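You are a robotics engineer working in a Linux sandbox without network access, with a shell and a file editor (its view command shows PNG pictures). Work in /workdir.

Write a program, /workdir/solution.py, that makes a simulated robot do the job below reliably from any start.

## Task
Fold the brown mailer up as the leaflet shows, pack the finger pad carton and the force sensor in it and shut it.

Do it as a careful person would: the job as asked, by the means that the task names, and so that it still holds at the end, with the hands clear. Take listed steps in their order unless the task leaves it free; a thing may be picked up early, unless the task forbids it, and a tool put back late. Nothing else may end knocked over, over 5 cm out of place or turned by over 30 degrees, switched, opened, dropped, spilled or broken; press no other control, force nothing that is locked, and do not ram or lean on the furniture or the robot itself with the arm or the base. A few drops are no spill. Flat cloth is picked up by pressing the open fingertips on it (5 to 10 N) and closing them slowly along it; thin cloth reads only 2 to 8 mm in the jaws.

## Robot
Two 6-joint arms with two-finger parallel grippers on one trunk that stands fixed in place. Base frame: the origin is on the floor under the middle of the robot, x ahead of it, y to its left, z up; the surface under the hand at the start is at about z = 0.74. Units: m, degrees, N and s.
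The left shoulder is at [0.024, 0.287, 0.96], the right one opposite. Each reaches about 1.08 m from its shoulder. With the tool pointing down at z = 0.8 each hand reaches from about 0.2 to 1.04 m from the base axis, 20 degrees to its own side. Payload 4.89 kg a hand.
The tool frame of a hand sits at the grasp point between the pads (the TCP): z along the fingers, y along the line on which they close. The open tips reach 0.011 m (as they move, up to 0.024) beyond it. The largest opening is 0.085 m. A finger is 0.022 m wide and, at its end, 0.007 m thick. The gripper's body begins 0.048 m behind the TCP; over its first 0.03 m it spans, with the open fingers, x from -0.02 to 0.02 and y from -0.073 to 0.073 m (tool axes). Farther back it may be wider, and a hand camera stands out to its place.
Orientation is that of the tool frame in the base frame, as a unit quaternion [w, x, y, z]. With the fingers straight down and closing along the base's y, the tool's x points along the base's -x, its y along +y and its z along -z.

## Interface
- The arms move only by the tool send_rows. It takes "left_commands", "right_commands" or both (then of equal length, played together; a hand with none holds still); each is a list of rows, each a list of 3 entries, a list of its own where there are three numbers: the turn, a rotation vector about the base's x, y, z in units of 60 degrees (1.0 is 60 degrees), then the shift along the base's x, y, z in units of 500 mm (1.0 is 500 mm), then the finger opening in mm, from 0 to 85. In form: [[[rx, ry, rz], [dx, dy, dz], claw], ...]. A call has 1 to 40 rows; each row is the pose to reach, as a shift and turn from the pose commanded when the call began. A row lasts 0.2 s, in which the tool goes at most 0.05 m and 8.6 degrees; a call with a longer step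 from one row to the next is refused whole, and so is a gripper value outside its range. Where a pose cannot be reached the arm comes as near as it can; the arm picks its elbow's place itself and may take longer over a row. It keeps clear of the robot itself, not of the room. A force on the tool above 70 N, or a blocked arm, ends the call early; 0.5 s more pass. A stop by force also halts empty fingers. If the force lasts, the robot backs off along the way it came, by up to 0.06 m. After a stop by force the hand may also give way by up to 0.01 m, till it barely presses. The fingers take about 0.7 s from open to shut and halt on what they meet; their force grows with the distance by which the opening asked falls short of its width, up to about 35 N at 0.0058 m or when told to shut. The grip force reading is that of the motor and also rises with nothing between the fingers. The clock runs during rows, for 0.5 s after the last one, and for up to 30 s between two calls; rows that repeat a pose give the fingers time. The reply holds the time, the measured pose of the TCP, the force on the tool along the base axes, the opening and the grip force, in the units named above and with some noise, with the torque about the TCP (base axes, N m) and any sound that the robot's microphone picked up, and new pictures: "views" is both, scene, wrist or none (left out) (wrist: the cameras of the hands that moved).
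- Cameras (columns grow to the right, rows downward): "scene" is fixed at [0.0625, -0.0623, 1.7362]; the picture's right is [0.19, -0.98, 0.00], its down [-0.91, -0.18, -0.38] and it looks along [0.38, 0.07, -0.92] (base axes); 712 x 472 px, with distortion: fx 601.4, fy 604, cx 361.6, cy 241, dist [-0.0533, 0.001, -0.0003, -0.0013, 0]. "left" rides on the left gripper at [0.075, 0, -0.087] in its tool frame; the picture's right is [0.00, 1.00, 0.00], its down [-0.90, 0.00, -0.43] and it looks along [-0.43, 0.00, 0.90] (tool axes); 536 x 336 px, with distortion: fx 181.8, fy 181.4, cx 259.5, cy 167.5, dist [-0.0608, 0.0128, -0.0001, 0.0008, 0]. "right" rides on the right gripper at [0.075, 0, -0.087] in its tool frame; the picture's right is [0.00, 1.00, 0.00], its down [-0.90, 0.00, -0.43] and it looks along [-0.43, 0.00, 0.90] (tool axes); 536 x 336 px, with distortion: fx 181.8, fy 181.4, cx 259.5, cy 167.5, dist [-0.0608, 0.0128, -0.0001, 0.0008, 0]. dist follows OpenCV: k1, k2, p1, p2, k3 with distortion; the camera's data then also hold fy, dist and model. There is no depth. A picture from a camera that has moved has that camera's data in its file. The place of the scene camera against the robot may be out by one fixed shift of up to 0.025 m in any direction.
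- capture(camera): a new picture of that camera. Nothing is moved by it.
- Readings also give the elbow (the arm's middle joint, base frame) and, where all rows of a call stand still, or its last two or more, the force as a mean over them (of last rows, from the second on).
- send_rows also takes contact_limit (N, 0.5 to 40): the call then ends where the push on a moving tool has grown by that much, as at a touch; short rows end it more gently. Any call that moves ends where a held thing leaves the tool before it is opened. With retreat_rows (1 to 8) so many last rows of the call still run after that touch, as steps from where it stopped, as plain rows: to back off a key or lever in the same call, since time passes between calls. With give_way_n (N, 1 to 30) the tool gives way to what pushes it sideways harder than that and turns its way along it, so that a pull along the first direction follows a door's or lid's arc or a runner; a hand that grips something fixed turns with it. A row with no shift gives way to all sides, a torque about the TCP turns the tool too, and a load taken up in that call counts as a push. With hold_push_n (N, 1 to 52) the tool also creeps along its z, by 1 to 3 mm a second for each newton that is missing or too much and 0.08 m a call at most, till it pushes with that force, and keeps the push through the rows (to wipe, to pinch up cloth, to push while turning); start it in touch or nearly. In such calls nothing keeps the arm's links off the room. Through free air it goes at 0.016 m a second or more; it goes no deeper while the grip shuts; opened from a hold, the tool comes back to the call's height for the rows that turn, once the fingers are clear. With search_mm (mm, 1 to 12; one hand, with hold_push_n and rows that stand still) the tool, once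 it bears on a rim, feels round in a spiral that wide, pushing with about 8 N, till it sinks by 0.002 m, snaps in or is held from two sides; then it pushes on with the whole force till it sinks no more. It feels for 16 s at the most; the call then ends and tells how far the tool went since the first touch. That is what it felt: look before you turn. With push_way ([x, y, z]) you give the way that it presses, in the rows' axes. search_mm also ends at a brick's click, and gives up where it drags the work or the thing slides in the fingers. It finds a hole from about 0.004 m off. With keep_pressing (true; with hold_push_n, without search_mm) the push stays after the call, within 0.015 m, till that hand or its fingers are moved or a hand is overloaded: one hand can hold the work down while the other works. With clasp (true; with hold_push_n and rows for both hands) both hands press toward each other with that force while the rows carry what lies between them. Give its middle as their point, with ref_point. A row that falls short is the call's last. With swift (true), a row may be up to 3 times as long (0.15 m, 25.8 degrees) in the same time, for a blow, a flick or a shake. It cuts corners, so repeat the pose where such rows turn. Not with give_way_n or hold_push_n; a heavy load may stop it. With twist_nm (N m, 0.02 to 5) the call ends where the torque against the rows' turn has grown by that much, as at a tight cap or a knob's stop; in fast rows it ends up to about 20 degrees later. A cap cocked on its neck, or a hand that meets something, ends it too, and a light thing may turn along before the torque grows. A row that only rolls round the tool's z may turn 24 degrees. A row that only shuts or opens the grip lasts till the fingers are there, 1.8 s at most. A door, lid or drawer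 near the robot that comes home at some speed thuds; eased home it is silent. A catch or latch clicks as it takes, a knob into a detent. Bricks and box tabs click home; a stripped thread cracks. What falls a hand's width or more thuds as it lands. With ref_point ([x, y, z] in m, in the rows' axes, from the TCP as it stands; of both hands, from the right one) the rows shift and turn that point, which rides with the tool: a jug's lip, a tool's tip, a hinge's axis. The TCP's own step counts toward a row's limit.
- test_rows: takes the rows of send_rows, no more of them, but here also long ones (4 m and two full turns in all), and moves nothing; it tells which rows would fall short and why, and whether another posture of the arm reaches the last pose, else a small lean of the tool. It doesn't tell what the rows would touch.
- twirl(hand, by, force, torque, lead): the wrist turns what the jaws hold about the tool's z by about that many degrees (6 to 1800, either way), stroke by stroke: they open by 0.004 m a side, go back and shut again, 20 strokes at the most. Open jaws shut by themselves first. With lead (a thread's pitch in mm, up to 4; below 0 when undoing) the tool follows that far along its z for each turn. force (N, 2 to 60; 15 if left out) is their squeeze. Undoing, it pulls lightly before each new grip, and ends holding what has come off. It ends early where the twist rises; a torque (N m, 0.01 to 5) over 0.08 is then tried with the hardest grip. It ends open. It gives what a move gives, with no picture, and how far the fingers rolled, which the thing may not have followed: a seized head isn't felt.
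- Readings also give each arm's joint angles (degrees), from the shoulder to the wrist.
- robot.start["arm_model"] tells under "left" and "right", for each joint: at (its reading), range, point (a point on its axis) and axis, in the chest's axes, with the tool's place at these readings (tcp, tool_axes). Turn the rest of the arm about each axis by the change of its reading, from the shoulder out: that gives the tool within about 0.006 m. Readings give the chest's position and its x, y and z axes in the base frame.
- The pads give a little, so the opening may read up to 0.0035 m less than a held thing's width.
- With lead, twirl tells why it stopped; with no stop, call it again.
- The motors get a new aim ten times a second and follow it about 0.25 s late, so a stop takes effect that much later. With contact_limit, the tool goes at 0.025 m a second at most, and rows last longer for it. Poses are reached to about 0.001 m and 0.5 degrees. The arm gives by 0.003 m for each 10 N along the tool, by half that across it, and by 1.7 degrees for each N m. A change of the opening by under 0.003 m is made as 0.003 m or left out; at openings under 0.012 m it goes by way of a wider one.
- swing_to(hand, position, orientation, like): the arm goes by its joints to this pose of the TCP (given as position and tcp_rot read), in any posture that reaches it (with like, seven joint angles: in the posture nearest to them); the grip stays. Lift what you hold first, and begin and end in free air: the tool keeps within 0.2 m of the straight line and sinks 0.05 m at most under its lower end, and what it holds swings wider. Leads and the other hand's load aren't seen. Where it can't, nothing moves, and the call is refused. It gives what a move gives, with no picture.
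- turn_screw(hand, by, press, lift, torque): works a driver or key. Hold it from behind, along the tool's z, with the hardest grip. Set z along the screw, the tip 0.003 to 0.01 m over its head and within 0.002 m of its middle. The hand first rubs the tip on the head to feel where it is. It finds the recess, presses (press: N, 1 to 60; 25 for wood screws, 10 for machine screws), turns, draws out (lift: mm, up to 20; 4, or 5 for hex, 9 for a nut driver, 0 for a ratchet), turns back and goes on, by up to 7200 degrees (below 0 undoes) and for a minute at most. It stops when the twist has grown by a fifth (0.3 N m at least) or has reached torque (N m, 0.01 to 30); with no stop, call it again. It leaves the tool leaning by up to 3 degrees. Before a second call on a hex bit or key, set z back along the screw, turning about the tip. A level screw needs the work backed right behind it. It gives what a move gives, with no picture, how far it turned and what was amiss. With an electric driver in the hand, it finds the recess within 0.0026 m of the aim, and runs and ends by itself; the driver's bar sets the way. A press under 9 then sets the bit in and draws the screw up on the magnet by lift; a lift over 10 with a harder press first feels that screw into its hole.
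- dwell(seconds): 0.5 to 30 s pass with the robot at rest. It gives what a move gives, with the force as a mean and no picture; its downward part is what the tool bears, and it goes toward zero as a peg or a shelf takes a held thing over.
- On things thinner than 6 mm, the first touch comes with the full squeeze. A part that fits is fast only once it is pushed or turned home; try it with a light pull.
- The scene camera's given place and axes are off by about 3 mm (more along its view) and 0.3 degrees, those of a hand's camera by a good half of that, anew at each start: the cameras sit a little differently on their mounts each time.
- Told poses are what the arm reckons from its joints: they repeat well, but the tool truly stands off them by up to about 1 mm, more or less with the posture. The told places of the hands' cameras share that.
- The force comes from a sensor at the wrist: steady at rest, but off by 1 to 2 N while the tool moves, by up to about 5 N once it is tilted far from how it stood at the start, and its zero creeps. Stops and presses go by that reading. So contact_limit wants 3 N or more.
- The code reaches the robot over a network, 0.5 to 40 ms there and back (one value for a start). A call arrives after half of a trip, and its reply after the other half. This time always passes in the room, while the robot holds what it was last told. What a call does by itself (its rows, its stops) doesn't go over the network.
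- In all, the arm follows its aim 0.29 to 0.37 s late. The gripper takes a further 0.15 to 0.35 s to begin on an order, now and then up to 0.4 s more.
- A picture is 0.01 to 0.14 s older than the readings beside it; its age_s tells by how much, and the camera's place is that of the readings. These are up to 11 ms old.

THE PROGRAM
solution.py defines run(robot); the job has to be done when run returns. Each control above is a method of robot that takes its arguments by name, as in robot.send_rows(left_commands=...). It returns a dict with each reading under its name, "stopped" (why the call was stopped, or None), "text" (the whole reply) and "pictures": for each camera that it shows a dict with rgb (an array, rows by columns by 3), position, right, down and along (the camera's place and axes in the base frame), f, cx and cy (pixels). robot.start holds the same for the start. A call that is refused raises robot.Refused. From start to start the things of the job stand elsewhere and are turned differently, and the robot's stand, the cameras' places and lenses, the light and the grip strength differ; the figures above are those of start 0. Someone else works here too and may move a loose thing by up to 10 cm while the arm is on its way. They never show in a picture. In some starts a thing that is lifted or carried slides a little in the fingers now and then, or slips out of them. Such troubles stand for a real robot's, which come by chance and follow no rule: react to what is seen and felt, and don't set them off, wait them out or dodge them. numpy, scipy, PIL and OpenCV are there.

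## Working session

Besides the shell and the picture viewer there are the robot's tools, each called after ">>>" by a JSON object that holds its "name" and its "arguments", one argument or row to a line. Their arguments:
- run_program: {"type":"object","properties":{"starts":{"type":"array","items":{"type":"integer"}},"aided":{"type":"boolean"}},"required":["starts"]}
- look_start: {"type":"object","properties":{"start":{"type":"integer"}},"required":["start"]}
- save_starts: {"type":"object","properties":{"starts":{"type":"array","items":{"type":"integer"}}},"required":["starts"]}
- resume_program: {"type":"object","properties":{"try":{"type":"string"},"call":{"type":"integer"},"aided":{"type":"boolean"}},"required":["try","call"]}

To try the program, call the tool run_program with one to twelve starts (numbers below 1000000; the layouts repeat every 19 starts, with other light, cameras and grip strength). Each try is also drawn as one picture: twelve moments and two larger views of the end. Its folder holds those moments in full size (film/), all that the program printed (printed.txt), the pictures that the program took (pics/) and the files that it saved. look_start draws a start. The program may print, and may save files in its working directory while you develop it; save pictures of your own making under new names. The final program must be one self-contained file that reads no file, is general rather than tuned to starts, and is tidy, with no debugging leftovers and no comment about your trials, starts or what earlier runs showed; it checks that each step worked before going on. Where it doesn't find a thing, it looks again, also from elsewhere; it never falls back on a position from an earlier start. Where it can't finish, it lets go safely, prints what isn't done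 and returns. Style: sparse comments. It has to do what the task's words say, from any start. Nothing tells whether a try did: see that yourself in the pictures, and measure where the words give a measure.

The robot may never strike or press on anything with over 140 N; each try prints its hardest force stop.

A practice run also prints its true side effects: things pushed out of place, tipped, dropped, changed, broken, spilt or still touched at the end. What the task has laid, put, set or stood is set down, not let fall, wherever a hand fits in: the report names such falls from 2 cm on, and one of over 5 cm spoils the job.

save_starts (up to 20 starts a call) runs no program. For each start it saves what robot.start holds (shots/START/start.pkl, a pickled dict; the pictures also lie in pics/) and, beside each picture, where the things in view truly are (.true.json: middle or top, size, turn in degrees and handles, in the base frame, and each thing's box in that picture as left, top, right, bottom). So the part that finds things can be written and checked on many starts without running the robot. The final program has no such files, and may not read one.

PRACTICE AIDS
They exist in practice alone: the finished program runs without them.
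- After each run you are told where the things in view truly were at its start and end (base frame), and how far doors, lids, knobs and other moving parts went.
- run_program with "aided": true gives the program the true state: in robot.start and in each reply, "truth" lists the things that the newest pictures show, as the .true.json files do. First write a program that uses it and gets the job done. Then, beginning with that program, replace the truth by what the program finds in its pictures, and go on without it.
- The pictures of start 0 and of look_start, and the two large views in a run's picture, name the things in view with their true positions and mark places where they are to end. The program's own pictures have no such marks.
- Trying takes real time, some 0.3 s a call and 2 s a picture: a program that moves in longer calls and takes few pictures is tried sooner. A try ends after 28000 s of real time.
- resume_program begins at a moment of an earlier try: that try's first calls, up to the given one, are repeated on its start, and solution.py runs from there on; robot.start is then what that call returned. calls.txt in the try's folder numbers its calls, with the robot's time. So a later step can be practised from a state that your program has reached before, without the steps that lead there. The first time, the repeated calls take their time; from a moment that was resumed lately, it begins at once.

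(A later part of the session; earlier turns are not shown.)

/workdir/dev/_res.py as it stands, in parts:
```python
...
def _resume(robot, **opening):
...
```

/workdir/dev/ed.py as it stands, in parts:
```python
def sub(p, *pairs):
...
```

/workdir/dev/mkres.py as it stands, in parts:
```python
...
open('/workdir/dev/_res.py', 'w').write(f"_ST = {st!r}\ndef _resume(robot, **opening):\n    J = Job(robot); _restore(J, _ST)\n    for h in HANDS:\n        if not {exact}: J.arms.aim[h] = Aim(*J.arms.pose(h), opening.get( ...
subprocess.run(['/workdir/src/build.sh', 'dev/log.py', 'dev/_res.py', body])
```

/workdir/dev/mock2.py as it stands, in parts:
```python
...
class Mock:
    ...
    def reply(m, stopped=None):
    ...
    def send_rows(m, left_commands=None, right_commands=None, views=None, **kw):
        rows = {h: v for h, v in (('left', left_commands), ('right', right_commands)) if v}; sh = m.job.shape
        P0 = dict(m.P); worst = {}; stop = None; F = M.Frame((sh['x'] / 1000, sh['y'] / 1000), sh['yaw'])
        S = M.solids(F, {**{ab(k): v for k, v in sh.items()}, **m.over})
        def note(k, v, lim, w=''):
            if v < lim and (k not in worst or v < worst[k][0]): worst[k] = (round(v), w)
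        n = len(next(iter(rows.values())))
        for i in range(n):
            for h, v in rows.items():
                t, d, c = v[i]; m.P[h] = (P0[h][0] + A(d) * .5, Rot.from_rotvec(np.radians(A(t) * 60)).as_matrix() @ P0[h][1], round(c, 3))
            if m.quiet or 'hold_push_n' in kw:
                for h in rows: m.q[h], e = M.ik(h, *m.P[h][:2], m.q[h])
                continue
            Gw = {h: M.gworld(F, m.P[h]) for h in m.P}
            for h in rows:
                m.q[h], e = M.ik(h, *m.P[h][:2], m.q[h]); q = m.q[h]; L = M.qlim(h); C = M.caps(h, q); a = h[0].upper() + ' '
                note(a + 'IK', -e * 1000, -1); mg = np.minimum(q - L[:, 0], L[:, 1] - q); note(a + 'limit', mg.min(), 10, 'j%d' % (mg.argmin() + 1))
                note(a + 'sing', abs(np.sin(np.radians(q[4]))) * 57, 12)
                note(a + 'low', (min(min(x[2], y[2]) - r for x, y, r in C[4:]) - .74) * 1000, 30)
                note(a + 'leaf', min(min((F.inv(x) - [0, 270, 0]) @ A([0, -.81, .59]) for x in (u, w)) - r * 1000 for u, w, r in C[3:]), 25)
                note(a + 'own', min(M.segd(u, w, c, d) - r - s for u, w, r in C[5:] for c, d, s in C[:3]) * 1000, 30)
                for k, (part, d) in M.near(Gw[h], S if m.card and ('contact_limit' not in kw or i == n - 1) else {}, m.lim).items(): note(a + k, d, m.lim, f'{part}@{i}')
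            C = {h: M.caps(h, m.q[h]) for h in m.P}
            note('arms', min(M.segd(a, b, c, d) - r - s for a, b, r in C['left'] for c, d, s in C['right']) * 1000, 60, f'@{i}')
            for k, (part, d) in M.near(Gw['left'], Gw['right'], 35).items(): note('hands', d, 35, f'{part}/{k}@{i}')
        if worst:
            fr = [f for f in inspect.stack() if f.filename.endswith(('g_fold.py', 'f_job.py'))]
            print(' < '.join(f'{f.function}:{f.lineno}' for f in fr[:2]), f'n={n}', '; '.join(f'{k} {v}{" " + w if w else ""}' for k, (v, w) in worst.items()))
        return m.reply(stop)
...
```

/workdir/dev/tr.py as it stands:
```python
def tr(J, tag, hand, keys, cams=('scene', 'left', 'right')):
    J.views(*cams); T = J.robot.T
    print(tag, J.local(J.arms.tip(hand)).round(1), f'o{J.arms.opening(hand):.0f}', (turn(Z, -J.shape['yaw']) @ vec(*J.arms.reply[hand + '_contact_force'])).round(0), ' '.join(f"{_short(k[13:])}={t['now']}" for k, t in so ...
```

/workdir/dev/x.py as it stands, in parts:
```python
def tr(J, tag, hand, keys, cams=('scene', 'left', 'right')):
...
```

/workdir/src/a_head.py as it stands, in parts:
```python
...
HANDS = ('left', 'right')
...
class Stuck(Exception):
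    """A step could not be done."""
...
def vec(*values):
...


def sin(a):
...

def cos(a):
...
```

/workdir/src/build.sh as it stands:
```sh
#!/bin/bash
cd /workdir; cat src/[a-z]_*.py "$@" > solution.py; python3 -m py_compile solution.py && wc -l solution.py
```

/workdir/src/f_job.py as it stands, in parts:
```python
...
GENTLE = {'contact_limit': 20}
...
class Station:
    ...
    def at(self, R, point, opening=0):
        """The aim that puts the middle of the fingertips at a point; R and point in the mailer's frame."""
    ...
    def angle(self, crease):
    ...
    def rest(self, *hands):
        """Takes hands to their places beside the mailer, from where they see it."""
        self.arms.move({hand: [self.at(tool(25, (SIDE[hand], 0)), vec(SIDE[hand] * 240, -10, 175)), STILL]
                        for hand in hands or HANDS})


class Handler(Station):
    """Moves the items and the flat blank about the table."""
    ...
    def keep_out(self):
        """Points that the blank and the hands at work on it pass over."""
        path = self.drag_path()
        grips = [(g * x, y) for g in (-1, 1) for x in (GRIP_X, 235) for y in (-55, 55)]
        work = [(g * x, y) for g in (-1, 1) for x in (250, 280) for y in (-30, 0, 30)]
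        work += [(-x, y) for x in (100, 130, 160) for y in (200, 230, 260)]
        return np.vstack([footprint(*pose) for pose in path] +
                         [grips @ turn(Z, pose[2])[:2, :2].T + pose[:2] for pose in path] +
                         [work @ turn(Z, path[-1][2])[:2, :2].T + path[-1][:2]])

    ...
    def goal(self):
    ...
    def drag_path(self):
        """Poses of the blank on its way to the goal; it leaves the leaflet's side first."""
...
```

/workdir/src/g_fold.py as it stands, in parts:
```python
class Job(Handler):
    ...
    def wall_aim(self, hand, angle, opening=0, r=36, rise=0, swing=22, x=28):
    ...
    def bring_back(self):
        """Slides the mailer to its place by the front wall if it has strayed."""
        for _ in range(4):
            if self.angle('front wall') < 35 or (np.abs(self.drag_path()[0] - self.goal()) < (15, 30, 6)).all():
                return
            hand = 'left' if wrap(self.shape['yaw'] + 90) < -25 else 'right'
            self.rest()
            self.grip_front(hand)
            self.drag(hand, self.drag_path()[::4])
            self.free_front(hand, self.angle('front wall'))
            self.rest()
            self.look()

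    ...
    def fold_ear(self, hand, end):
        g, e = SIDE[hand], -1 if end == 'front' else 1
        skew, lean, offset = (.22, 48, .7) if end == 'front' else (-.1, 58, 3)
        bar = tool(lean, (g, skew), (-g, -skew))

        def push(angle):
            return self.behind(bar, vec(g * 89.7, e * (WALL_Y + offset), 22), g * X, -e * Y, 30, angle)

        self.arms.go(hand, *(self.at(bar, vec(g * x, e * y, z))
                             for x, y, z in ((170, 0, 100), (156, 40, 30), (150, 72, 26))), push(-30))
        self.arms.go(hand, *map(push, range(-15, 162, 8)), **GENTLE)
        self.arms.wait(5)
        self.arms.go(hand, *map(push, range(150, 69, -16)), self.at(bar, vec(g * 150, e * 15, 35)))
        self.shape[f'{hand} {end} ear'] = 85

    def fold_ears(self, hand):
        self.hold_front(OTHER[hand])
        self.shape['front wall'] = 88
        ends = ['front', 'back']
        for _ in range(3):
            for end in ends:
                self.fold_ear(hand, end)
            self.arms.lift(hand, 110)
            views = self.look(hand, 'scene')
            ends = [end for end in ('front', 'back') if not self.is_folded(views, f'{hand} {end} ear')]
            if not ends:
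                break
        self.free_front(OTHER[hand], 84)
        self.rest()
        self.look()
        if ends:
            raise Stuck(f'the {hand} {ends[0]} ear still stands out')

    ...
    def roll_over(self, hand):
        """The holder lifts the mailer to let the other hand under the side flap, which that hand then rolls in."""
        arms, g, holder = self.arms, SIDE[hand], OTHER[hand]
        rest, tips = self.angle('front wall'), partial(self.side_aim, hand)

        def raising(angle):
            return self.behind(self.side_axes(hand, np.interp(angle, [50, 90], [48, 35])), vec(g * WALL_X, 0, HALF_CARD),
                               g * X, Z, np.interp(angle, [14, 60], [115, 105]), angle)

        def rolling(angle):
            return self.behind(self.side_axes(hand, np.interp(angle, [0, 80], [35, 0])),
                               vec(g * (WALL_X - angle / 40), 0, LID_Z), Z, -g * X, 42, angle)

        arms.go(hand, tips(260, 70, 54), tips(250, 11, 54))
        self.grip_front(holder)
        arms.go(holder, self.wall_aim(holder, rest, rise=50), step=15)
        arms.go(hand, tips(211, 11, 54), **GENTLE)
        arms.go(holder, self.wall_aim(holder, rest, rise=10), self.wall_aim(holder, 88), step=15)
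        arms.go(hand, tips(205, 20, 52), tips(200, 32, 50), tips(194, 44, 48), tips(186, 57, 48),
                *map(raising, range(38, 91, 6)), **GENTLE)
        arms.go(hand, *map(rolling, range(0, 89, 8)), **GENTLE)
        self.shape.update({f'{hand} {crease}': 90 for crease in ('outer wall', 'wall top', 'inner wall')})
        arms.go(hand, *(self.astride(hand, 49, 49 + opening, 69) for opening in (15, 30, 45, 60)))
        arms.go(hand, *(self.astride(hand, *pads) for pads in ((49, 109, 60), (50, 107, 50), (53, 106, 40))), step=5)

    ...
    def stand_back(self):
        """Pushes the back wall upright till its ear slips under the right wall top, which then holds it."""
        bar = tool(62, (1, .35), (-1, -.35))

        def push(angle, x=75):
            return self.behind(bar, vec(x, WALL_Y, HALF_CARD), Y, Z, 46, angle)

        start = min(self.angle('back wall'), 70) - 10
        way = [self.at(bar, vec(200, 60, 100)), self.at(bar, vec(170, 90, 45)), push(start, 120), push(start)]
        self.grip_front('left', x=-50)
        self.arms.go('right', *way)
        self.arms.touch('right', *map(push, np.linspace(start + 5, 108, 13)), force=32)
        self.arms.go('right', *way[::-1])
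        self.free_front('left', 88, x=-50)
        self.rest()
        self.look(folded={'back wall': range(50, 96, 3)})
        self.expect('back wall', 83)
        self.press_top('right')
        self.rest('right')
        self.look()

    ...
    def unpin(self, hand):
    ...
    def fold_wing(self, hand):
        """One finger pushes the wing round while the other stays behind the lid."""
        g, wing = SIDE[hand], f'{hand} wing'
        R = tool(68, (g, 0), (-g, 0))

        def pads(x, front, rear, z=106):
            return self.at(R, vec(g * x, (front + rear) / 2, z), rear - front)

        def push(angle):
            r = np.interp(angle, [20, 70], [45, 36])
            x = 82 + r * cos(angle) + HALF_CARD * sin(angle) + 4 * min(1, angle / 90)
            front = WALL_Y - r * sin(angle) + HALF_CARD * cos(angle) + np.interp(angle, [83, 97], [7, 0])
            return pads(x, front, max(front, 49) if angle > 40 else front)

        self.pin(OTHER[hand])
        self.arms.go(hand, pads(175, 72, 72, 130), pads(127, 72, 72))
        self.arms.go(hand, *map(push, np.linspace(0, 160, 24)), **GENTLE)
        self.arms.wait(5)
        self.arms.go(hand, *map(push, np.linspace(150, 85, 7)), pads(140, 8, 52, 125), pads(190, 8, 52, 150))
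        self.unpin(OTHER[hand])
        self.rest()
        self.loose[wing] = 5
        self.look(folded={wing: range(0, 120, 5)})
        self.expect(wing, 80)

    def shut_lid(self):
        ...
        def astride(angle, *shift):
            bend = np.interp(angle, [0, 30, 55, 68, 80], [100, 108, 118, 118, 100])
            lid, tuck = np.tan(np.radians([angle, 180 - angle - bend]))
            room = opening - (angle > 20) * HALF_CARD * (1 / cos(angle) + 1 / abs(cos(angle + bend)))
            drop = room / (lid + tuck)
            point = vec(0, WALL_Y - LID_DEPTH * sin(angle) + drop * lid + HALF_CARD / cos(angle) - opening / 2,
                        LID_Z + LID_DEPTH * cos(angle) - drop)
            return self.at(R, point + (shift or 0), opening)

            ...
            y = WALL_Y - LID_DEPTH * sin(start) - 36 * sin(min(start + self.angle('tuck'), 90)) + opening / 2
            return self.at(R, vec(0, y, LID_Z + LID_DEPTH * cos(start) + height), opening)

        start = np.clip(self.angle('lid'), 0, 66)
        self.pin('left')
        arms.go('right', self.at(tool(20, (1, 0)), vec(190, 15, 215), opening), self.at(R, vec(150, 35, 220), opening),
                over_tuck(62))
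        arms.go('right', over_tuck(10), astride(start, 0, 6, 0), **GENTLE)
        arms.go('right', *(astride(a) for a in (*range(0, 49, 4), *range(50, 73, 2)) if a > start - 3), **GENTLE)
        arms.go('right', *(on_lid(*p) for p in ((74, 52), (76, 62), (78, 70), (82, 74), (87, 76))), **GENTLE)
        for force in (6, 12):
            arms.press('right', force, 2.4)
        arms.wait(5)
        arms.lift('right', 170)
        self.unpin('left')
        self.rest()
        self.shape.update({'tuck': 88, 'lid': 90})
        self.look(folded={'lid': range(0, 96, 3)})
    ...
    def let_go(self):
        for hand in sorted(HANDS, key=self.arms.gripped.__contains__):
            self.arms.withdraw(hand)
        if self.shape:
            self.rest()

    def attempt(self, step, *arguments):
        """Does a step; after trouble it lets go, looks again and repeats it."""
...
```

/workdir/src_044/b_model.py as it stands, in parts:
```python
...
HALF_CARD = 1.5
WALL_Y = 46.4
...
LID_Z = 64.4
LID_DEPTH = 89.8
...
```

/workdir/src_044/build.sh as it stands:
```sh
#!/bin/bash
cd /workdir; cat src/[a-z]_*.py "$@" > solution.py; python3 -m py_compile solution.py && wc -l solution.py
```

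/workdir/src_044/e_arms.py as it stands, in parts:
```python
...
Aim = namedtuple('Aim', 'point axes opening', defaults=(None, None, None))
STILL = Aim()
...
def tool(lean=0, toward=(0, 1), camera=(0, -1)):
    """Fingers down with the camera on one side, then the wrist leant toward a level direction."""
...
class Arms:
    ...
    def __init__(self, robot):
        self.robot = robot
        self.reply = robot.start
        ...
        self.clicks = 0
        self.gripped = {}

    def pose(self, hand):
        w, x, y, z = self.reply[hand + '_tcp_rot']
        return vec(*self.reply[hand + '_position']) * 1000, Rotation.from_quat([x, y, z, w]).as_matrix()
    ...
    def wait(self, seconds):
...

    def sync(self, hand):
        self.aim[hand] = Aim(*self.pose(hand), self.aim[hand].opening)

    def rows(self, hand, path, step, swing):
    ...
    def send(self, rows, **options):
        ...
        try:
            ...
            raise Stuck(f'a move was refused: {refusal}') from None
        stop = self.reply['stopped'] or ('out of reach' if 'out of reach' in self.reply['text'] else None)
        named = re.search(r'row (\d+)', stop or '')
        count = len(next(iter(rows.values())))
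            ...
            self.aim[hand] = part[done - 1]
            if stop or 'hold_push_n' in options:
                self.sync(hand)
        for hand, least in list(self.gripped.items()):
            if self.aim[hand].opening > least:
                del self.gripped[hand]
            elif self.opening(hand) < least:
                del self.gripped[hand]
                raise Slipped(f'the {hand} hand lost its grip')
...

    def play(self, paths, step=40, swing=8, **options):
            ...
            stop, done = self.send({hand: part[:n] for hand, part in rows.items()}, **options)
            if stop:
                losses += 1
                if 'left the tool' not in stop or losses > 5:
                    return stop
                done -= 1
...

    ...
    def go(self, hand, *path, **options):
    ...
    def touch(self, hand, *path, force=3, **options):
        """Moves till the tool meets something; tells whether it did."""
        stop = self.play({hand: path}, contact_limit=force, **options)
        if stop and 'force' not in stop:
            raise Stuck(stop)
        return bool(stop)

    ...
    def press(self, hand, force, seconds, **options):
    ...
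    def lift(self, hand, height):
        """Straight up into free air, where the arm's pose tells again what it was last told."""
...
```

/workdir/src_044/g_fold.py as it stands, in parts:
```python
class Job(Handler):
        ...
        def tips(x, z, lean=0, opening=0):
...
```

```bash
cd /workdir && tail -3 runs/053_start3/calls.txt | cut -c1-150; cat > dev/x_body.py <<'EOF'
def run(robot):
    J = _resume(robot, right=46); self = J; arms = J.arms
    R, opening = tool(5, (1, 0), (1, 0)), 46
    def astride(angle, extra=0, opening=46):
        bend = np.interp(angle, [0, 30, 44, 60, 68, 80], [100, 110, 120, 120, 116, 100])
        lid, tuck = np.tan(np.radians([angle, 180 - angle - bend]))
        room = opening - (angle > 20) * HALF_CARD * (1 / cos(angle) + 1 / abs(cos(angle + bend)))
        drop = room / (lid + tuck)
        point = vec(0, WALL_Y - LID_DEPTH * sin(angle) + drop * lid + HALF_CARD / cos(angle) - opening / 2,
                    LID_Z + LID_DEPTH * cos(angle) - drop)
        return self.at(R, point, opening)
    def on_lid(angle, r):
        return self.at(R, vec(0, WALL_Y - r * sin(angle) - opening / 2, LID_Z + r * cos(angle) + HALF_CARD), opening)
    keys = 'l tf fw bw llw rlw'
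    tr(J, 'start', 'right', keys, ('scene', 'left'))
    for part in (range(44, 57, 2), range(58, 67, 2), range(68, 73, 2)):
        arms.go('right', *map(astride, part), **GENTLE)
        tr(J, part[-1], 'right', keys, ('scene',))
    for p in ((74, 52), (76, 62), (78, 70), (82, 74), (87, 76)):
        arms.go('right', on_lid(*p), **GENTLE)
        tr(J, p, 'right', keys, ('scene',))
    for force in (6, 12):
        arms.press('right', force, 2.4)
    arms.wait(5)
    tr(J, 'pressed', 'right', keys, ('scene',))
    arms.lift('right', 170)
    tr(J, 'lifted', 'right', keys, ('scene',))
    self.unpin('left'); self.rest()
    arms.wait(30)
    tr(J, 'end', 'right', keys)
EOF
cat dev/tr.py dev/x_body.py > dev/x.py; cp runs/051_start3/states.txt runs/053_start3/states.txt; python3 dev/mkres.py 051_start3 311 dev/x.py
```

```text
356 659.6 s capture
357 661.9 s send_rows
358 662.7 s send_rows
1522 solution.py
shut_lid  False
```

>>> {"name": "resume_program", "arguments": {
  "try": "053_start3",
  "call": 358,
  "aided": true
}}

```text
start 3: the program ran to its end; ended at 727 s after 32 calls; force stops 0; side effects: none; picture: runs/054_start3/film.png
truly, at the start (base frame, m): brown mailer middle [0.522, 0.125, 0.741], turned -58.0 degrees; finger pad carton middle [0.652, -0.215, 0.749], turned -12.0 degrees; brown mailer inside top [0.525, 0.127, 0.743], turned -58.0 degrees; force sensor middle [0.494, 0.393, 0.749], turned 1.0 degrees; brown mailer left lid wing middle [0.597, 0.295, 0.741], turned to 0.0 degrees (shut 90.0, open 0.0); brown mailer left back ear middle [0.528, 0.258, 0.741], turned to 0.0 degrees (shut 90.0, open 0.0); brown mailer left inner wall middle [0.419, 0.289, 0.741], turned to -0.0 degrees (shut 90.0, open 0.0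); brown mailer left wall top middle [0.437, 0.26, 0.741], turned to -0.0 degrees (shut 90.0, open 0.0); brown mailer left outer wall middle [0.456, 0.231, 0.741], turned to -0.0 degrees (shut 90.0, open 0.0); brown mailer lid middle [0.653, 0.206, 0.741], turned to -0.0 degrees (shut 90.0, open 0.0); brown mailer tuck flap middle [0.715, 0.244, 0.741], turned to -0.0 degrees (shut 90.0, open 0.0); brown mailer back wall middle [0.588, 0.166, 0.741], turned to -0.0 degrees (shut 90.0, open 0.0); brown mailer right inner wall middle [0.624, -0.04, 0.741], turned to -0.0 degrees (shut 90.0, open 0.0); brown mailer right front ear middle [0.515, -0.009, 0.741], turned to -0.0 degrees (shut 90.0, open 0.0); brown mailer right wall top middle [0.606, -0.011, 0.741], turned to -0.0 degrees (shut 90.0, open 0.0); brown mailer right outer wall middle [0.587, 0.018, 0.741], turned to -0.0 degrees (shut 90.0, open 0.0)
truly, at the end (base frame, m): brown mailer middle [0.422, -0.006, 0.741], turned -94.0 degrees; brown mailer left wall top middle [0.427, 0.084, 0.804], turned to 94.2 degrees (shut 90.0, open 0.0); brown mailer right wall top middle [0.416, -0.096, 0.804], turned to 92.8 degrees (shut 90.0, open 0.0); brown mailer left outer wall middle [0.427, 0.087, 0.773], turned to 89.6 degrees (shut 90.0, open 0.0); brown mailer right outer wall middle [0.416, -0.099, 0.773], turned to 89.6 degrees (shut 90.0, open 0.0); brown mailer left lid wing middle [0.429, 0.075, 0.78], turned to 92.4 degrees (shut 90.0, open 0.0); brown mailer left inner wall middle [0.427, 0.08, 0.773], turned to 85.2 degrees (shut 90.0, open 0.0); brown mailer right lid wing middle [0.419, -0.088, 0.78], turned to 90.4 degrees (shut 90.0, open 0.0); brown mailer right inner wall middle [0.416, -0.092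, 0.774], turned to 86.6 degrees (shut 90.0, open 0.0); brown mailer lid middle [0.422, -0.006, 0.802], turned to 91.5 degrees (shut 90.0, open 0.0); brown mailer tuck flap middle [0.378, -0.003, 0.772], turned to 88.1 degrees (shut 90.0, open 0.0); brown mailer front wall middle [0.375, -0.003, 0.773], turned to 89.2 degrees (shut 90.0, open 0.0); brown mailer back wall middle [0.467, -0.009, 0.773], turned to 91.2 degrees (shut 90.0, open 0.0)
truly, parts that move: brown mailer left lid wing turns from 90 (shut) to 0 (open) degrees: 0 at the start, 0 to 92.4 on the way, 92.4 at the end; brown mailer left back ear turns from 90 (shut) to 0 (open) degrees: 0 at the start, 0 to 0 on the way, 0 at the end; brown mailer left inner wall turns from 90 (shut) to 0 (open) degrees: -0 at the start, -0 to 85.2 on the way, 85.2 at the end; brown mailer left wall top turns from 90 (shut) to 0 (open) degrees: -0 at the start, -0 to 94.2 on the way, 94.2 at the end; brown mailer left outer wall turns from 90 (shut) to 0 (open) degrees: -0 at the start, -0 to 90.4 on the way, 89.6 at the end; brown mailer lid turns from 90 (shut) to 0 (open) degrees: -0 at the start, -0 to 91.5 on the way, 91.5 at the end; brown mailer tuck flap turns from 90 (shut) to 0 (open) degrees: -0 at the start, -0 to 120.9 on the way, 88.1 at the end; brown mailer back wall turns from 90 (shut) to 0 (open) degrees: -0 at the start, -0 to 91.2 on the way, 91.2 at the end
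start [ 0.2 -3.7 95.8] o46 [ 0. -2.  2.] bw=89.9 fw=89.6 llw=92.4 l=45.7 rlw=90.4 tf=115.5
56 [-0.2 -6.3 89.7] o48 [1. 0. 7.] bw=90.2 fw=89.6 llw=92.4 l=52.1 rlw=90.4 tf=115.3
66 [ -0.3 -10.9  84.6] o48 [0. 1. 7.] bw=91.1 fw=89.6 llw=92.4 l=59.6 rlw=90.4 tf=112.4
72 [  0.1 -13.1  81.2] o48 [0. 4. 7.] bw=91.2 fw=89.6 llw=92.4 l=64.9 rlw=90.4 tf=109.0
(74, 52) [  0.1 -25.8  80.9] o47 [0. 2. 2.] bw=91.2 fw=89.5 llw=92.4 l=72.1 rlw=90.4 tf=103.5
(76, 62) [  0.2 -36.   81.5] o47 [0. 3. 2.] bw=91.2 fw=89.5 llw=92.4 l=74.4 rlw=90.4 tf=102.2
(78, 70) [ -0.6 -44.4  80.6] o47 [1. 2. 1.] bw=91.2 fw=89.5 llw=92.4 l=76.9 rlw=90.4 tf=100.6
(82, 74) [  0.  -49.8  77. ] o47 [0. 2. 2.] bw=91.2 fw=89.5 llw=92.4 l=80.7 rlw=90.4 tf=97.9
(87, 76) [  0.1 -51.7  70.2] o47 [0. 2. 2.] bw=91.2 fw=89.3 llw=92.4 l=86.0 rlw=90.4 tf=93.5
pressed [  0.1 -50.6  61.7] o48 [ 1.  3. 12.] bw=91.2 fw=89.2 llw=92.4 l=91.5 rlw=90.4 tf=88.1
lifted [ -0.2 -52.4 144. ] o46 [ 1.  1. -1.] bw=91.2 fw=89.2 llw=92.4 l=91.5 rlw=90.4 tf=88.1
end [240.2  -9.6 174.7] o0 [1. 0. 0.] bw=91.2 fw=89.2 llw=92.4 l=91.5 rlw=90.4 tf=88.1
```

```bash
cd /workdir && for s in 0 1 3 5 6 10 17; do echo == $s; awk '/> stand_back/{f=1} /> roll_side left/{f=0} f' runs/051_start$s/log.txt | grep -E "stand_back 1184|look" | sed -E 's/look.*\| ERR/look ERR/; s/\(right hand.*//' | cut -c1-170 | head -4; done
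```

```text
== 0
[197 413s]     stand_back 1184 s 13 l [ 49.  -57.7  38.8] o3.2 F[-3.4 -1.1  1.9] r [78.3 55.  50. ] o0.0 F[ 5.2  0.6 -1.6] stopped in row 13 
[203 422s] look ERR [-0.5 -1.  -0.3] z-0 t0 lbe=85.6 lfe=91.9 rbe=89.8 riw=98.5 row=89.5 rwt=80.8
[207 423s] look ERR [-0.7 -1.  -0.3] z-0 t0 lbe=85.6 lfe=91.9 rbe=89.8 riw=98.5 row=89.5 rwt=80.8
[215 435s] look ERR [ 0.1 -0.6 -0.5] z2 t3 bw=76.2 fw=91.2 lbe=85.6 lfe=91.9 rbe=89.8 riw=98.6 row=89.6 rwt=80.6
== 1
[204 406s]     stand_back 1184 s 13 l [ 48.7 -57.6  37.6] o3.2 F[-5.2  0.6  0.4] r [79.2 56.7 51.9] o0.0 F[ 4.9  0.  -2.6] stopped in row 13 
[210 414s] look ERR [ 0.8 -1.1 -0.2] z-0 t0 lbe=85.7 lfe=91.8 rbe=89.8 riw=98.5 row=89.5 rwt=80.7
[214 416s] look ERR [ 0.7 -1.3 -0.3] z-0 t0 lbe=85.7 lfe=91.8 rbe=89.8 riw=98.5 row=89.5 rwt=80.7
[219 432s]     stand_back 1184 s 13 l [ 48.4 -55.4  39.2] o4.8 F[-19.    5.5   9.6] r [76.8 46.  48.3] o0.0 F[19.3 -6.2 -7.6] 
== 3
[176 376s]     stand_back 1184 s 13 l [ 49.5 -52.9  37.4] o3.2 F[-16.6   3.9   3.4] r [77.1 47.  48.9] o0.0 F[13.7 -9.4 -0.1] 
[182 384s] look ERR [ 0.1 -1.4 -0.2] z-0 t0 lbe=84.5 lfe=92.6 rbe=89.4 riw=98.1 row=89.6 rwt=81.1
[189 396s] look ERR [ 0.1 -1.1 -0.2] z-0 t0 lbe=84.5 lfe=92.6 riw=84.9 row=89.6 rwt=94.4
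== 5
[233 459s]     stand_back 1184 s 13 l [ 49.1 -59.1  38. ] o3.2 F[-1.2  1.5 -0.4] r [78.3 54.  50.9] o0.0 F[ 1.4 -3.4 -2.5] stopped in row 13 
[239 468s] look ERR [-0.5 -0.1  0.2] z-0 t0 lbe=84.5 lfe=92.5 rbe=89.7 riw=97.3 row=89.5 rwt=82.0
[243 469s] look ERR [-0.6 -0.1  0.1] z-0 t0 lbe=84.5 lfe=92.5 rbe=89.7 riw=97.3 row=89.5 rwt=82.0
[251 480s] look ERR [-1.2 -0.6  0. ] z4 t3 bw=76.1 fw=90.5 lbe=84.4 lfe=92.5 rbe=89.8 riw=97.7 row=89.5 rwt=81.6
== 6
[217 430s]     stand_back 1184 s 13 l [ 49.5 -57.8  38.6] o3.2 F[-3.1 -0.3  4. ] r [78.4 56.2 49.5] o0.0 F[ 0.   2.8 -3. ] stopped in row 13 
[223 439s] look ERR [0.4 0.9 0. ] z-0 t0 lbe=85.2 lfe=92.5 rbe=89.8 riw=98.2 row=89.5 rwt=81.1
[227 440s] look ERR [0.5 0.8 0.1] z-0 t0 lbe=85.2 lfe=92.5 rbe=89.8 riw=98.2 row=89.5 rwt=81.1
[232 456s]     stand_back 1184 s 13 l [ 49.6 -58.1  37.4] o2.8 F[-3.7  0.7  3.8] r [75.3 41.7 49.6] o0.0 F[0.3 2.4 1.3] 
== 10
[190 384s]     stand_back 1184 s 13 l [ 49.  -57.   39.3] o3.6 F[-3.7 -1.2  0.7] r [79.1 56.6 50.4] o0.0 F[ 4.7 -0.4 -1.5] stopped in row 13 
[196 393s] look ERR [-0.4 -0.5 -0.2] z-0 t0 lbe=85.1 lfe=91.7 rbe=89.8 riw=97.4 row=89.5 rwt=81.9
[200 394s] look ERR [-0.4 -0.3 -0.2] z-0 t0 lbe=85.1 lfe=91.7 rbe=89.8 riw=97.4 row=89.5 rwt=81.9
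[205 410s]     stand_back 1184 s 13 l [ 49.  -58.5  37.9] o3.2 F[-6.3  1.3 -0.6] r [74.8 41.8 49.5] o0.0 F[ 6.8 -3.3  1.4] 
== 17
[182 383s]     stand_back 1184 s 13 l [ 49.3 -58.7  38.5] o3.3 F[-5.7  1.1  2.2] r [79.8 54.7 51.6] o0.0 F[ 5.6  2.1 -3.6] stopped in row 13 
[188 392s] look ERR [ 0.7 -0.  -0. ] z-0 t0 lbe=85.6 lfe=92.5 rbe=89.7 riw=96.3 row=89.5 rwt=82.9
[192 393s] look ERR [ 0.5 -0.  -0. ] z-0 t0 lbe=85.6 lfe=92.5 rbe=89.7 riw=96.3 row=89.5 rwt=82.9
[197 409s]     stand_back 1184 s 13 l [ 48.3 -55.8  38.6] o5.6 F[-17.2   5.7   7.3] r [76.6 45.4 48.8] o0.0 F[17.5 -2.3 -6.4] 
```

```bash
cd /workdir && cp -r src src_051 && cat > /tmp/e1.py <<'EOF'
exec(open('/workdir/dev/ed.py').read())
E, F, G = ('/workdir/src/' + n for n in ('e_arms.py', 'f_job.py', 'g_fold.py'))
sub(E,
 ("        self.gripped = {}\n\n    def pose", "        self.gripped = {}\n        self.moved_last = ()\n\n    def pose"),
 ("""    def sync(self, hand):
        self.aim[hand] = Aim(*self.pose(hand), self.aim[hand].opening)
""", """    def sync(self, hand, slack=0):
        point, axes = self.pose(hand)
        if np.linalg.norm(point - self.aim[hand].point) >= slack:
            self.aim[hand] = Aim(point, axes, self.aim[hand].opening)
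"""),
 ("""            if stop or 'hold_push_n' in options:
                self.sync(hand)
""", """            if stop or 'hold_push_n' in options:
                self.sync(hand)
        if stop and 'force' in stop:
            for hand in HANDS:
                self.sync(hand, 3)
        self.moved_last = tuple(rows)
"""))
sub(F,
 ("""                        for hand in hands or HANDS})
""", """                        for hand in hands or HANDS})
        for hand in hands or HANDS:
            self.arms.sync(hand, 1.5)
"""),
 ("for x in (250, 280) for y in (-30, 0, 30)]", "for x in (250, 290, 330) for y in (-30, 0, 30)]"))
sub(G,
 ("""        for _ in range(4):
            if self.angle('front wall') < 35 or (np.abs(self.drag_path()[0] - self.goal()) < (15, 30, 6)).all():
                return
""", """        if self.angle('front wall') < 35 or self.angle('lid') > 10:
            return
        slack = vec(15, 30, 6) * (3 if self.angle('tuck') > 20 else 1)
        for _ in range(4):
            if (np.abs(self.drag_path()[0] - self.goal()) < slack).all():
                return
"""),
 ("self.arms.go(hand, *map(push, range(-15, 162, 8)), **GENTLE)", "self.arms.go(hand, *map(push, (*range(-15, 65, 4), *range(65, 162, 8))), contact_limit=26)"),
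 ("""        arms.go(hand, tips(260, 70, 54), tips(250, 11, 54))
""", """        arms.go(hand, tips(260, 70, 54), tips(254, 36, 54))
        arms.go(hand, tips(250, 11, 54), **GENTLE)
"""),
 ("""        start = min(self.angle('back wall'), 70) - 10
""", """        start, front = min(self.angle('back wall'), 70) - 10, self.angle('front wall')
"""),
 ("""        self.arms.touch('right', *map(push, np.linspace(start + 5, 108, 13)), force=32)
        self.arms.go('right', *way[::-1])
""", """        for _ in range(3):
            caught = self.arms.touch('right', *map(push, np.linspace(start + 5, 108, 13)), force=32)
            self.arms.go('right', push(start))
            if not caught:
                break
            self.arms.go('left', self.wall_aim('left', front, x=-50), STILL, step=5)
        self.arms.go('right', *way[::-1])
"""),
 ("np.linspace(0, 160, 24)", "np.linspace(0, 159, 24)"),
 ("bend = np.interp(angle, [0, 30, 55, 68, 80], [100, 108, 118, 118, 100])", "bend = np.interp(angle, [0, 28, 42, 58, 68, 80], [100, 112, 123, 123, 116, 100])"),
 ("""        arms.go('right', *(astride(a) for a in (*range(0, 49, 4), *range(50, 73, 2)) if a > start - 3), **GENTLE)
""", """        arms.go('right', *(astride(a) for a in (*range(0, 33, 4), *range(34, 73, 2)) if a > start - 3), **GENTLE)
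"""),
 ("for hand in sorted(HANDS, key=self.arms.gripped.__contains__):", "for hand in sorted(HANDS, key=lambda hand: (hand in self.arms.gripped, hand not in self.arms.moved_last)):"))
EOF
python3 /tmp/e1.py && cat > dev/x.py <<'EOF'
def run(robot):
    J = _resume(robot)
    J.attempt(J.shut_lid)
EOF
python3 dev/mkres.py 051_start3 305 dev/x.py
```

```text
1510 solution.py
shut_lid  True
```

>>> {"name": "resume_program", "arguments": {
  "try": "051_start3",
  "call": 305,
  "aided": true
}}

```text
start 3: the program ran to its end; ended at 659 s after 19 calls; force stops 0; side effects: none; picture: runs/055_start3/film.png
truly, at the start (base frame, m): brown mailer middle [0.522, 0.125, 0.741], turned -58.0 degrees; finger pad carton middle [0.652, -0.215, 0.749], turned -12.0 degrees; brown mailer inside top [0.525, 0.127, 0.743], turned -58.0 degrees; force sensor middle [0.494, 0.393, 0.749], turned 1.0 degrees; brown mailer left lid wing middle [0.597, 0.295, 0.741], turned to 0.0 degrees (shut 90.0, open 0.0); brown mailer left back ear middle [0.528, 0.258, 0.741], turned to 0.0 degrees (shut 90.0, open 0.0); brown mailer left inner wall middle [0.419, 0.289, 0.741], turned to -0.0 degrees (shut 90.0, open 0.0); brown mailer left wall top middle [0.437, 0.26, 0.741], turned to -0.0 degrees (shut 90.0, open 0.0); brown mailer left outer wall middle [0.456, 0.231, 0.741], turned to -0.0 degrees (shut 90.0, open 0.0); brown mailer lid middle [0.653, 0.206, 0.741], turned to -0.0 degrees (shut 90.0, open 0.0); brown mailer tuck flap middle [0.715, 0.244, 0.741], turned to -0.0 degrees (shut 90.0, open 0.0); brown mailer back wall middle [0.588, 0.166, 0.741], turned to -0.0 degrees (shut 90.0, open 0.0); brown mailer right inner wall middle [0.624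, -0.04, 0.741], turned to -0.0 degrees (shut 90.0, open 0.0); brown mailer right front ear middle [0.515, -0.009, 0.741], turned to -0.0 degrees (shut 90.0, open 0.0); brown mailer right wall top middle [0.606, -0.011, 0.741], turned to -0.0 degrees (shut 90.0, open 0.0); brown mailer right outer wall middle [0.587, 0.018, 0.741], turned to -0.0 degrees (shut 90.0, open 0.0)
truly, at the end (base frame, m): brown mailer middle [0.421, -0.006, 0.741], turned -95.0 degrees; brown mailer left wall top middle [0.428, 0.083, 0.804], turned to 94.1 degrees (shut 90.0, open 0.0); brown mailer right wall top middle [0.414, -0.096, 0.804], turned to 93.3 degrees (shut 90.0, open 0.0); brown mailer left outer wall middle [0.428, 0.087, 0.773], turned to 89.6 degrees (shut 90.0, open 0.0); brown mailer right outer wall middle [0.413, -0.1, 0.773], turned to 89.6 degrees (shut 90.0, open 0.0); brown mailer left lid wing middle [0.429, 0.074, 0.78], turned to 92.4 degrees (shut 90.0, open 0.0); brown mailer left inner wall middle [0.428, 0.08, 0.773], turned to 85.2 degrees (shut 90.0, open 0.0); brown mailer right lid wing middle [0.416, -0.088, 0.78], turned to 90.4 degrees (shut 90.0, open 0.0); brown mailer right inner wall middle [0.414, -0.093, 0.773], turned to 86.0 degrees (shut 90.0, open 0.0); brown mailer lid middle [0.421, -0.006, 0.802], turned to 91.5 degrees (shut 90.0, open 0.0); brown mailer tuck flap middle [0.377, -0.003, 0.772], turned to 88.1 degrees (shut 90.0, open 0.0); brown mailer front wall middle [0.374, -0.003, 0.773], turned to 89.2 degrees (shut 90.0, open 0.0); brown mailer back wall middle [0.466, -0.01, 0.773], turned to 91.2 degrees (shut 90.0, open 0.0)
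truly, parts that move: brown mailer left lid wing turns from 90 (shut) to 0 (open) degrees: 0 at the start, 0 to 157.4 on the way, 92.4 at the end; brown mailer left back ear turns from 90 (shut) to 0 (open) degrees: 0 at the start, -2.2 to 146.8 on the way, 89.4 at the end; brown mailer left inner wall turns from 90 (shut) to 0 (open) degrees: -0 at the start, -3.6 to 108.4 on the way, 85.2 at the end; brown mailer left wall top turns from 90 (shut) to 0 (open) degrees: -0 at the start, -3 to 94.3 on the way, 94.1 at the end; brown mailer left outer wall turns from 90 (shut) to 0 (open) degrees: -0 at the start, -4.1 to 90.4 on the way, 89.6 at the end; brown mailer lid turns from 90 (shut) to 0 (open) degrees: -0 at the start, -0.9 to 91.5 on the way, 91.5 at the end; brown mailer tuck flap turns from 90 (shut) to 0 (open) degrees: -0 at the start, -0 to 107.1 on the way, 88.1 at the end; brown mailer back wall turns from 90 (shut) to 0 (open) degrees: -0 at the start, -1 to 137.8 on the way, 91.2 at the end
```

```bash
cd /workdir && cut -c1-170 runs/055_start3/log.txt | sed -n 6,14p; cat > dev/x_body.py <<'EOF'
def run(robot):
    J = _resume(robot, right=46); self = J; arms = J.arms
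    R, opening = tool(5, (1, 0), (1, 0)), 46
    def astride(angle):
        bend = np.interp(angle, [0, 28, 42, 58, 68, 80], [100, 112, 123, 123, 116, 100])
        lid, tuck = np.tan(np.radians([angle, 180 - angle - bend]))
        room = opening - (angle > 20) * HALF_CARD * (1 / cos(angle) + 1 / abs(cos(angle + bend)))
        drop = room / (lid + tuck)
        point = vec(0, WALL_Y - LID_DEPTH * sin(angle) + drop * lid + HALF_CARD / cos(angle) - opening / 2,
                    LID_Z + LID_DEPTH * cos(angle) - drop)
        return self.at(R, point, opening)
    keys = 'l tf fw bw'
    for part in ((*range(0, 33, 4), *range(34, 43, 2)), range(44, 51, 2), range(52, 59, 2), range(60, 67, 2), range(68, 73, 2)):
        arms.go('right', *map(astride, part), **GENTLE)
        tr(J, part[-1], 'right', keys, ('scene',)); print('   ', J.robot.T['brown mailer']['centre'], J.robot.T['brown mailer']['yaw'], J.robot.T['brown mailer']['tilt'])
EOF
cat dev/tr.py dev/x_body.py > dev/x.py; python3 dev/mkres.py 051_start3 311 dev/x.py
```

```text
[309 619s]     press_at 914 s 13 l [-99.   -7.6  63.7] o0.0 F[-5.5  0.5 32. ] r [239.8  -9.9 175. ] o0.0 F[-0.4 -1.3 -0.2] 
[310 624s]     shut_lid 1354 s 20 l [-99.   -7.2  63.7] o0.0 F[-4.1  0.  28.9] r [ -0.3  43.2 216.5] o46.4 F[ 0.7 -1.2 -0.1] 
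[311 627s]     shut_lid 1356 s 3 l [-99.   -7.   63.7] o0.0 F[-3.3  0.5 28.7] r [ -0.4  29.7 148.1] o47.2 F[ 0.  -0.9  5.5] 
[312 634s]     shut_lid 1357 s 29 l [-99.   -6.9  63.8] o0.0 F[-3.   0.5 28.7] r [ -0.5 -15.1  82.4] o49.6 F[ 6.7 -0.7  5.7] 
[313 636s]     shut_lid 1358 s 5 l [-99.   -6.7  63.8] o0.0 F[-2.4  0.6 29. ] r [  0.3 -31.8  81.8] o46.0 F[ 1.7 -0.2  0.6] stopped in row 2 (right hand): the held thing 
[313 636s] TEXT t: 635.8 | left_position: [0.4191, 0.0965, 0.8272] | left_tcp_rot: [0.104, 0.729, 0.675, -0.039] | left_contact_force: [-2.4, 0.6, 29.0] | left_still pres
[314 638s]     shut_lid 1358 s 4 l [-99.1  -6.6  63.8] o0.0 F[-2.   0.6 28.6] r [ -0.4 -51.7  70.5] o46.0 F[ 1.5 -0.7  2.7] 
[315 640s]     shut_lid 1360 s 12 l [-99.1  -6.6  63.8] o0.0 F[-2.7  0.6 29.2] r [ -0.2 -51.8  63.6] o45.6 F[ 0.4 -0.6  2.4] 
[316 644s]     shut_lid 1360 s 12 l [-99.1  -6.5  63.8] o0.0 F[-1.6  0.7 28.2] r [ -0.2 -50.   61.8] o47.6 F[ 2.6 -2.1 11.8] 
1525 solution.py
shut_lid  False
```

>>> {"name": "resume_program", "arguments": {
  "try": "051_start3",
  "call": 311,
  "aided": true
}}

```text
start 3: the program ran to its end; ended at 639 s after 10 calls; force stops 0; side effects: spares mailer lid is still touched; spares mailer flap is still touched; spares mailer left side is still touched; spares mailer left roll is still touched; picture: runs/056_start3/film.png
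truly, at the start (base frame, m): brown mailer middle [0.522, 0.125, 0.741], turned -58.0 degrees; finger pad carton middle [0.652, -0.215, 0.749], turned -12.0 degrees; brown mailer inside top [0.525, 0.127, 0.743], turned -58.0 degrees; force sensor middle [0.494, 0.393, 0.749], turned 1.0 degrees; brown mailer left lid wing middle [0.597, 0.295, 0.741], turned to 0.0 degrees (shut 90.0, open 0.0); brown mailer left back ear middle [0.528, 0.258, 0.741], turned to 0.0 degrees (shut 90.0, open 0.0); brown mailer left inner wall middle [0.419, 0.289, 0.741], turned to -0.0 degrees (shut 90.0, open 0.0); brown mailer left wall top middle [0.437, 0.26, 0.741], turned to -0.0 degrees (shut 90.0, open 0.0); brown mailer left outer wall middle [0.456, 0.231, 0.741], turned to -0.0 degrees (shut 90.0, open 0.0); brown mailer lid middle [0.653, 0.206, 0.741], turned to -0.0 degrees (shut 90.0, open 0.0); brown mailer tuck flap middle [0.715, 0.244, 0.741], turned to -0.0 degrees (shut 90.0, open 0.0); brown mailer back wall middle [0.588, 0.166, 0.741], turned to -0.0 degrees (shut 90.0, open 0.0); brown mailer right inner wall middle [0.624, -0.04, 0.741], turned to -0.0 degrees (shut 90.0, open 0.0); brown mailer right front ear middle [0.515, -0.009, 0.741], turned to -0.0 degrees (shut 90.0, open 0.0); brown mailer right wall top middle [0.606, -0.011, 0.741], turned to -0.0 degrees (shut 90.0, open 0.0); brown mailer right outer wall middle [0.587, 0.018, 0.741], turned to -0.0 degrees (shut 90.0, open 0.0)
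truly, at the end (base frame, m): brown mailer middle [0.421, -0.006, 0.741], turned -94.0 degrees; brown mailer lid middle [0.425, -0.007, 0.824], turned to 63.6 degrees (shut 90.0, open 0.0); brown mailer left wall top middle [0.428, 0.083, 0.804], turned to 94.1 degrees (shut 90.0, open 0.0); brown mailer left lid wing middle [0.422, 0.075, 0.803], turned to 92.4 degrees (shut 90.0, open 0.0); brown mailer tuck flap middle [0.385, -0.004, 0.815], turned to 114.5 degrees (shut 90.0, open 0.0); brown mailer left outer wall middle [0.428, 0.086, 0.773], turned to 90.4 degrees (shut 90.0, open 0.0); brown mailer front wall middle [0.374, -0.003, 0.773], turned to 89.6 degrees (shut 90.0, open 0.0); brown mailer right lid wing middle [0.41, -0.088, 0.803], turned to 90.5 degrees (shut 90.0, open 0.0); brown mailer back wall middle [0.467, -0.01, 0.773], turned to 91.2 degrees (shut 90.0, open 0.0); brown mailer right wall top middle [0.414, -0.096, 0.804], turned to 93.6 degrees (shut 90.0, open 0.0); brown mailer right inner wall middle [0.414, -0.092, 0.773], turned to 85.8 degrees (shut 90.0, open 0.0); brown mailer right outer wall middle [0.414, -0.1, 0.773], turned to 89.6 degrees (shut 90.0, open 0.0)
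truly, parts that move: brown mailer left lid wing turns from 90 (shut) to 0 (open) degrees: 0 at the start, 0 to 92.4 on the way, 92.4 at the end; brown mailer left back ear turns from 90 (shut) to 0 (open) degrees: 0 at the start, 0 to 0 on the way, 0 at the end; brown mailer left inner wall turns from 90 (shut) to 0 (open) degrees: -0 at the start, -0 to -0 on the way, -0 at the end; brown mailer left wall top turns from 90 (shut) to 0 (open) degrees: -0 at the start, -0 to 94.1 on the way, 94.1 at the end; brown mailer left outer wall turns from 90 (shut) to 0 (open) degrees: -0 at the start, -0 to 90.4 on the way, 90.4 at the end; brown mailer lid turns from 90 (shut) to 0 (open) degrees: -0 at the start, -0 to 63.6 on the way, 63.6 at the end; brown mailer tuck flap turns from 90 (shut) to 0 (open) degrees: -0 at the start, -0 to 122.1 on the way, 114.5 at the end; brown mailer back wall turns from 90 (shut) to 0 (open) degrees: -0 at the start, -0 to 91.2 on the way, 91.2 at the end
42 [-0.8 -1.6 95.1] o48 [ 1. -1.  7.] bw=91.2 fw=89.5 l=37.4 tf=122.1
    [0.421, -0.006, 0.741] -94.0 0
50 [-0.7 -2.9 92. ] o48 [1. 1. 9.] bw=91.2 fw=89.6 l=41.1 tf=121.9
    [0.421, -0.006, 0.741] -94.0 0
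58 [-0.6 -5.9 87.8] o48 [ 0.  2. 10.] bw=91.2 fw=89.6 l=49.0 tf=120.6
    [0.421, -0.006, 0.741] -94.0 0
66 [-0.7 -9.4 84.1] o49 [0. 5. 7.] bw=91.2 fw=89.6 l=57.2 tf=117.5
    [0.421, -0.006, 0.741] -94.0 0
72 [ -0.7 -13.   80.9] o50 [0. 8. 6.] bw=91.2 fw=89.6 l=63.6 tf=114.5
    [0.421, -0.006, 0.741] -94.0 0
```

```bash
cd /workdir && cat > /tmp/e2.py <<'EOF'
exec(open('/workdir/dev/ed.py').read())
E, F, G = ('/workdir/src/' + n for n in ('e_arms.py', 'f_job.py', 'g_fold.py'))
sub(G, ("[100, 112, 123, 123, 116, 100]", "[100, 111, 121, 121, 116, 100]"))
sub(E, ("""        stop = self.reply['stopped'] or ('out of reach' if 'out of reach' in self.reply['text'] else None)
""", """        stop = self.reply['stopped'] or ('a pose was out of reach' if 'out of reach' in self.reply['text'] else None)
"""), ("""        if stop:
            raise Stuck(stop)

    def go""", """        if stop:
            raise Stuck(stop.split(';')[0])

    def go"""), ("""        if stop and 'force' not in stop:
            raise Stuck(stop)
""", """        if stop and 'force' not in stop:
            raise Stuck(stop.split(';')[0])
"""))
EOF
python3 /tmp/e2.py && src/build.sh dev/log.py
```

```text
1501 solution.py
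```

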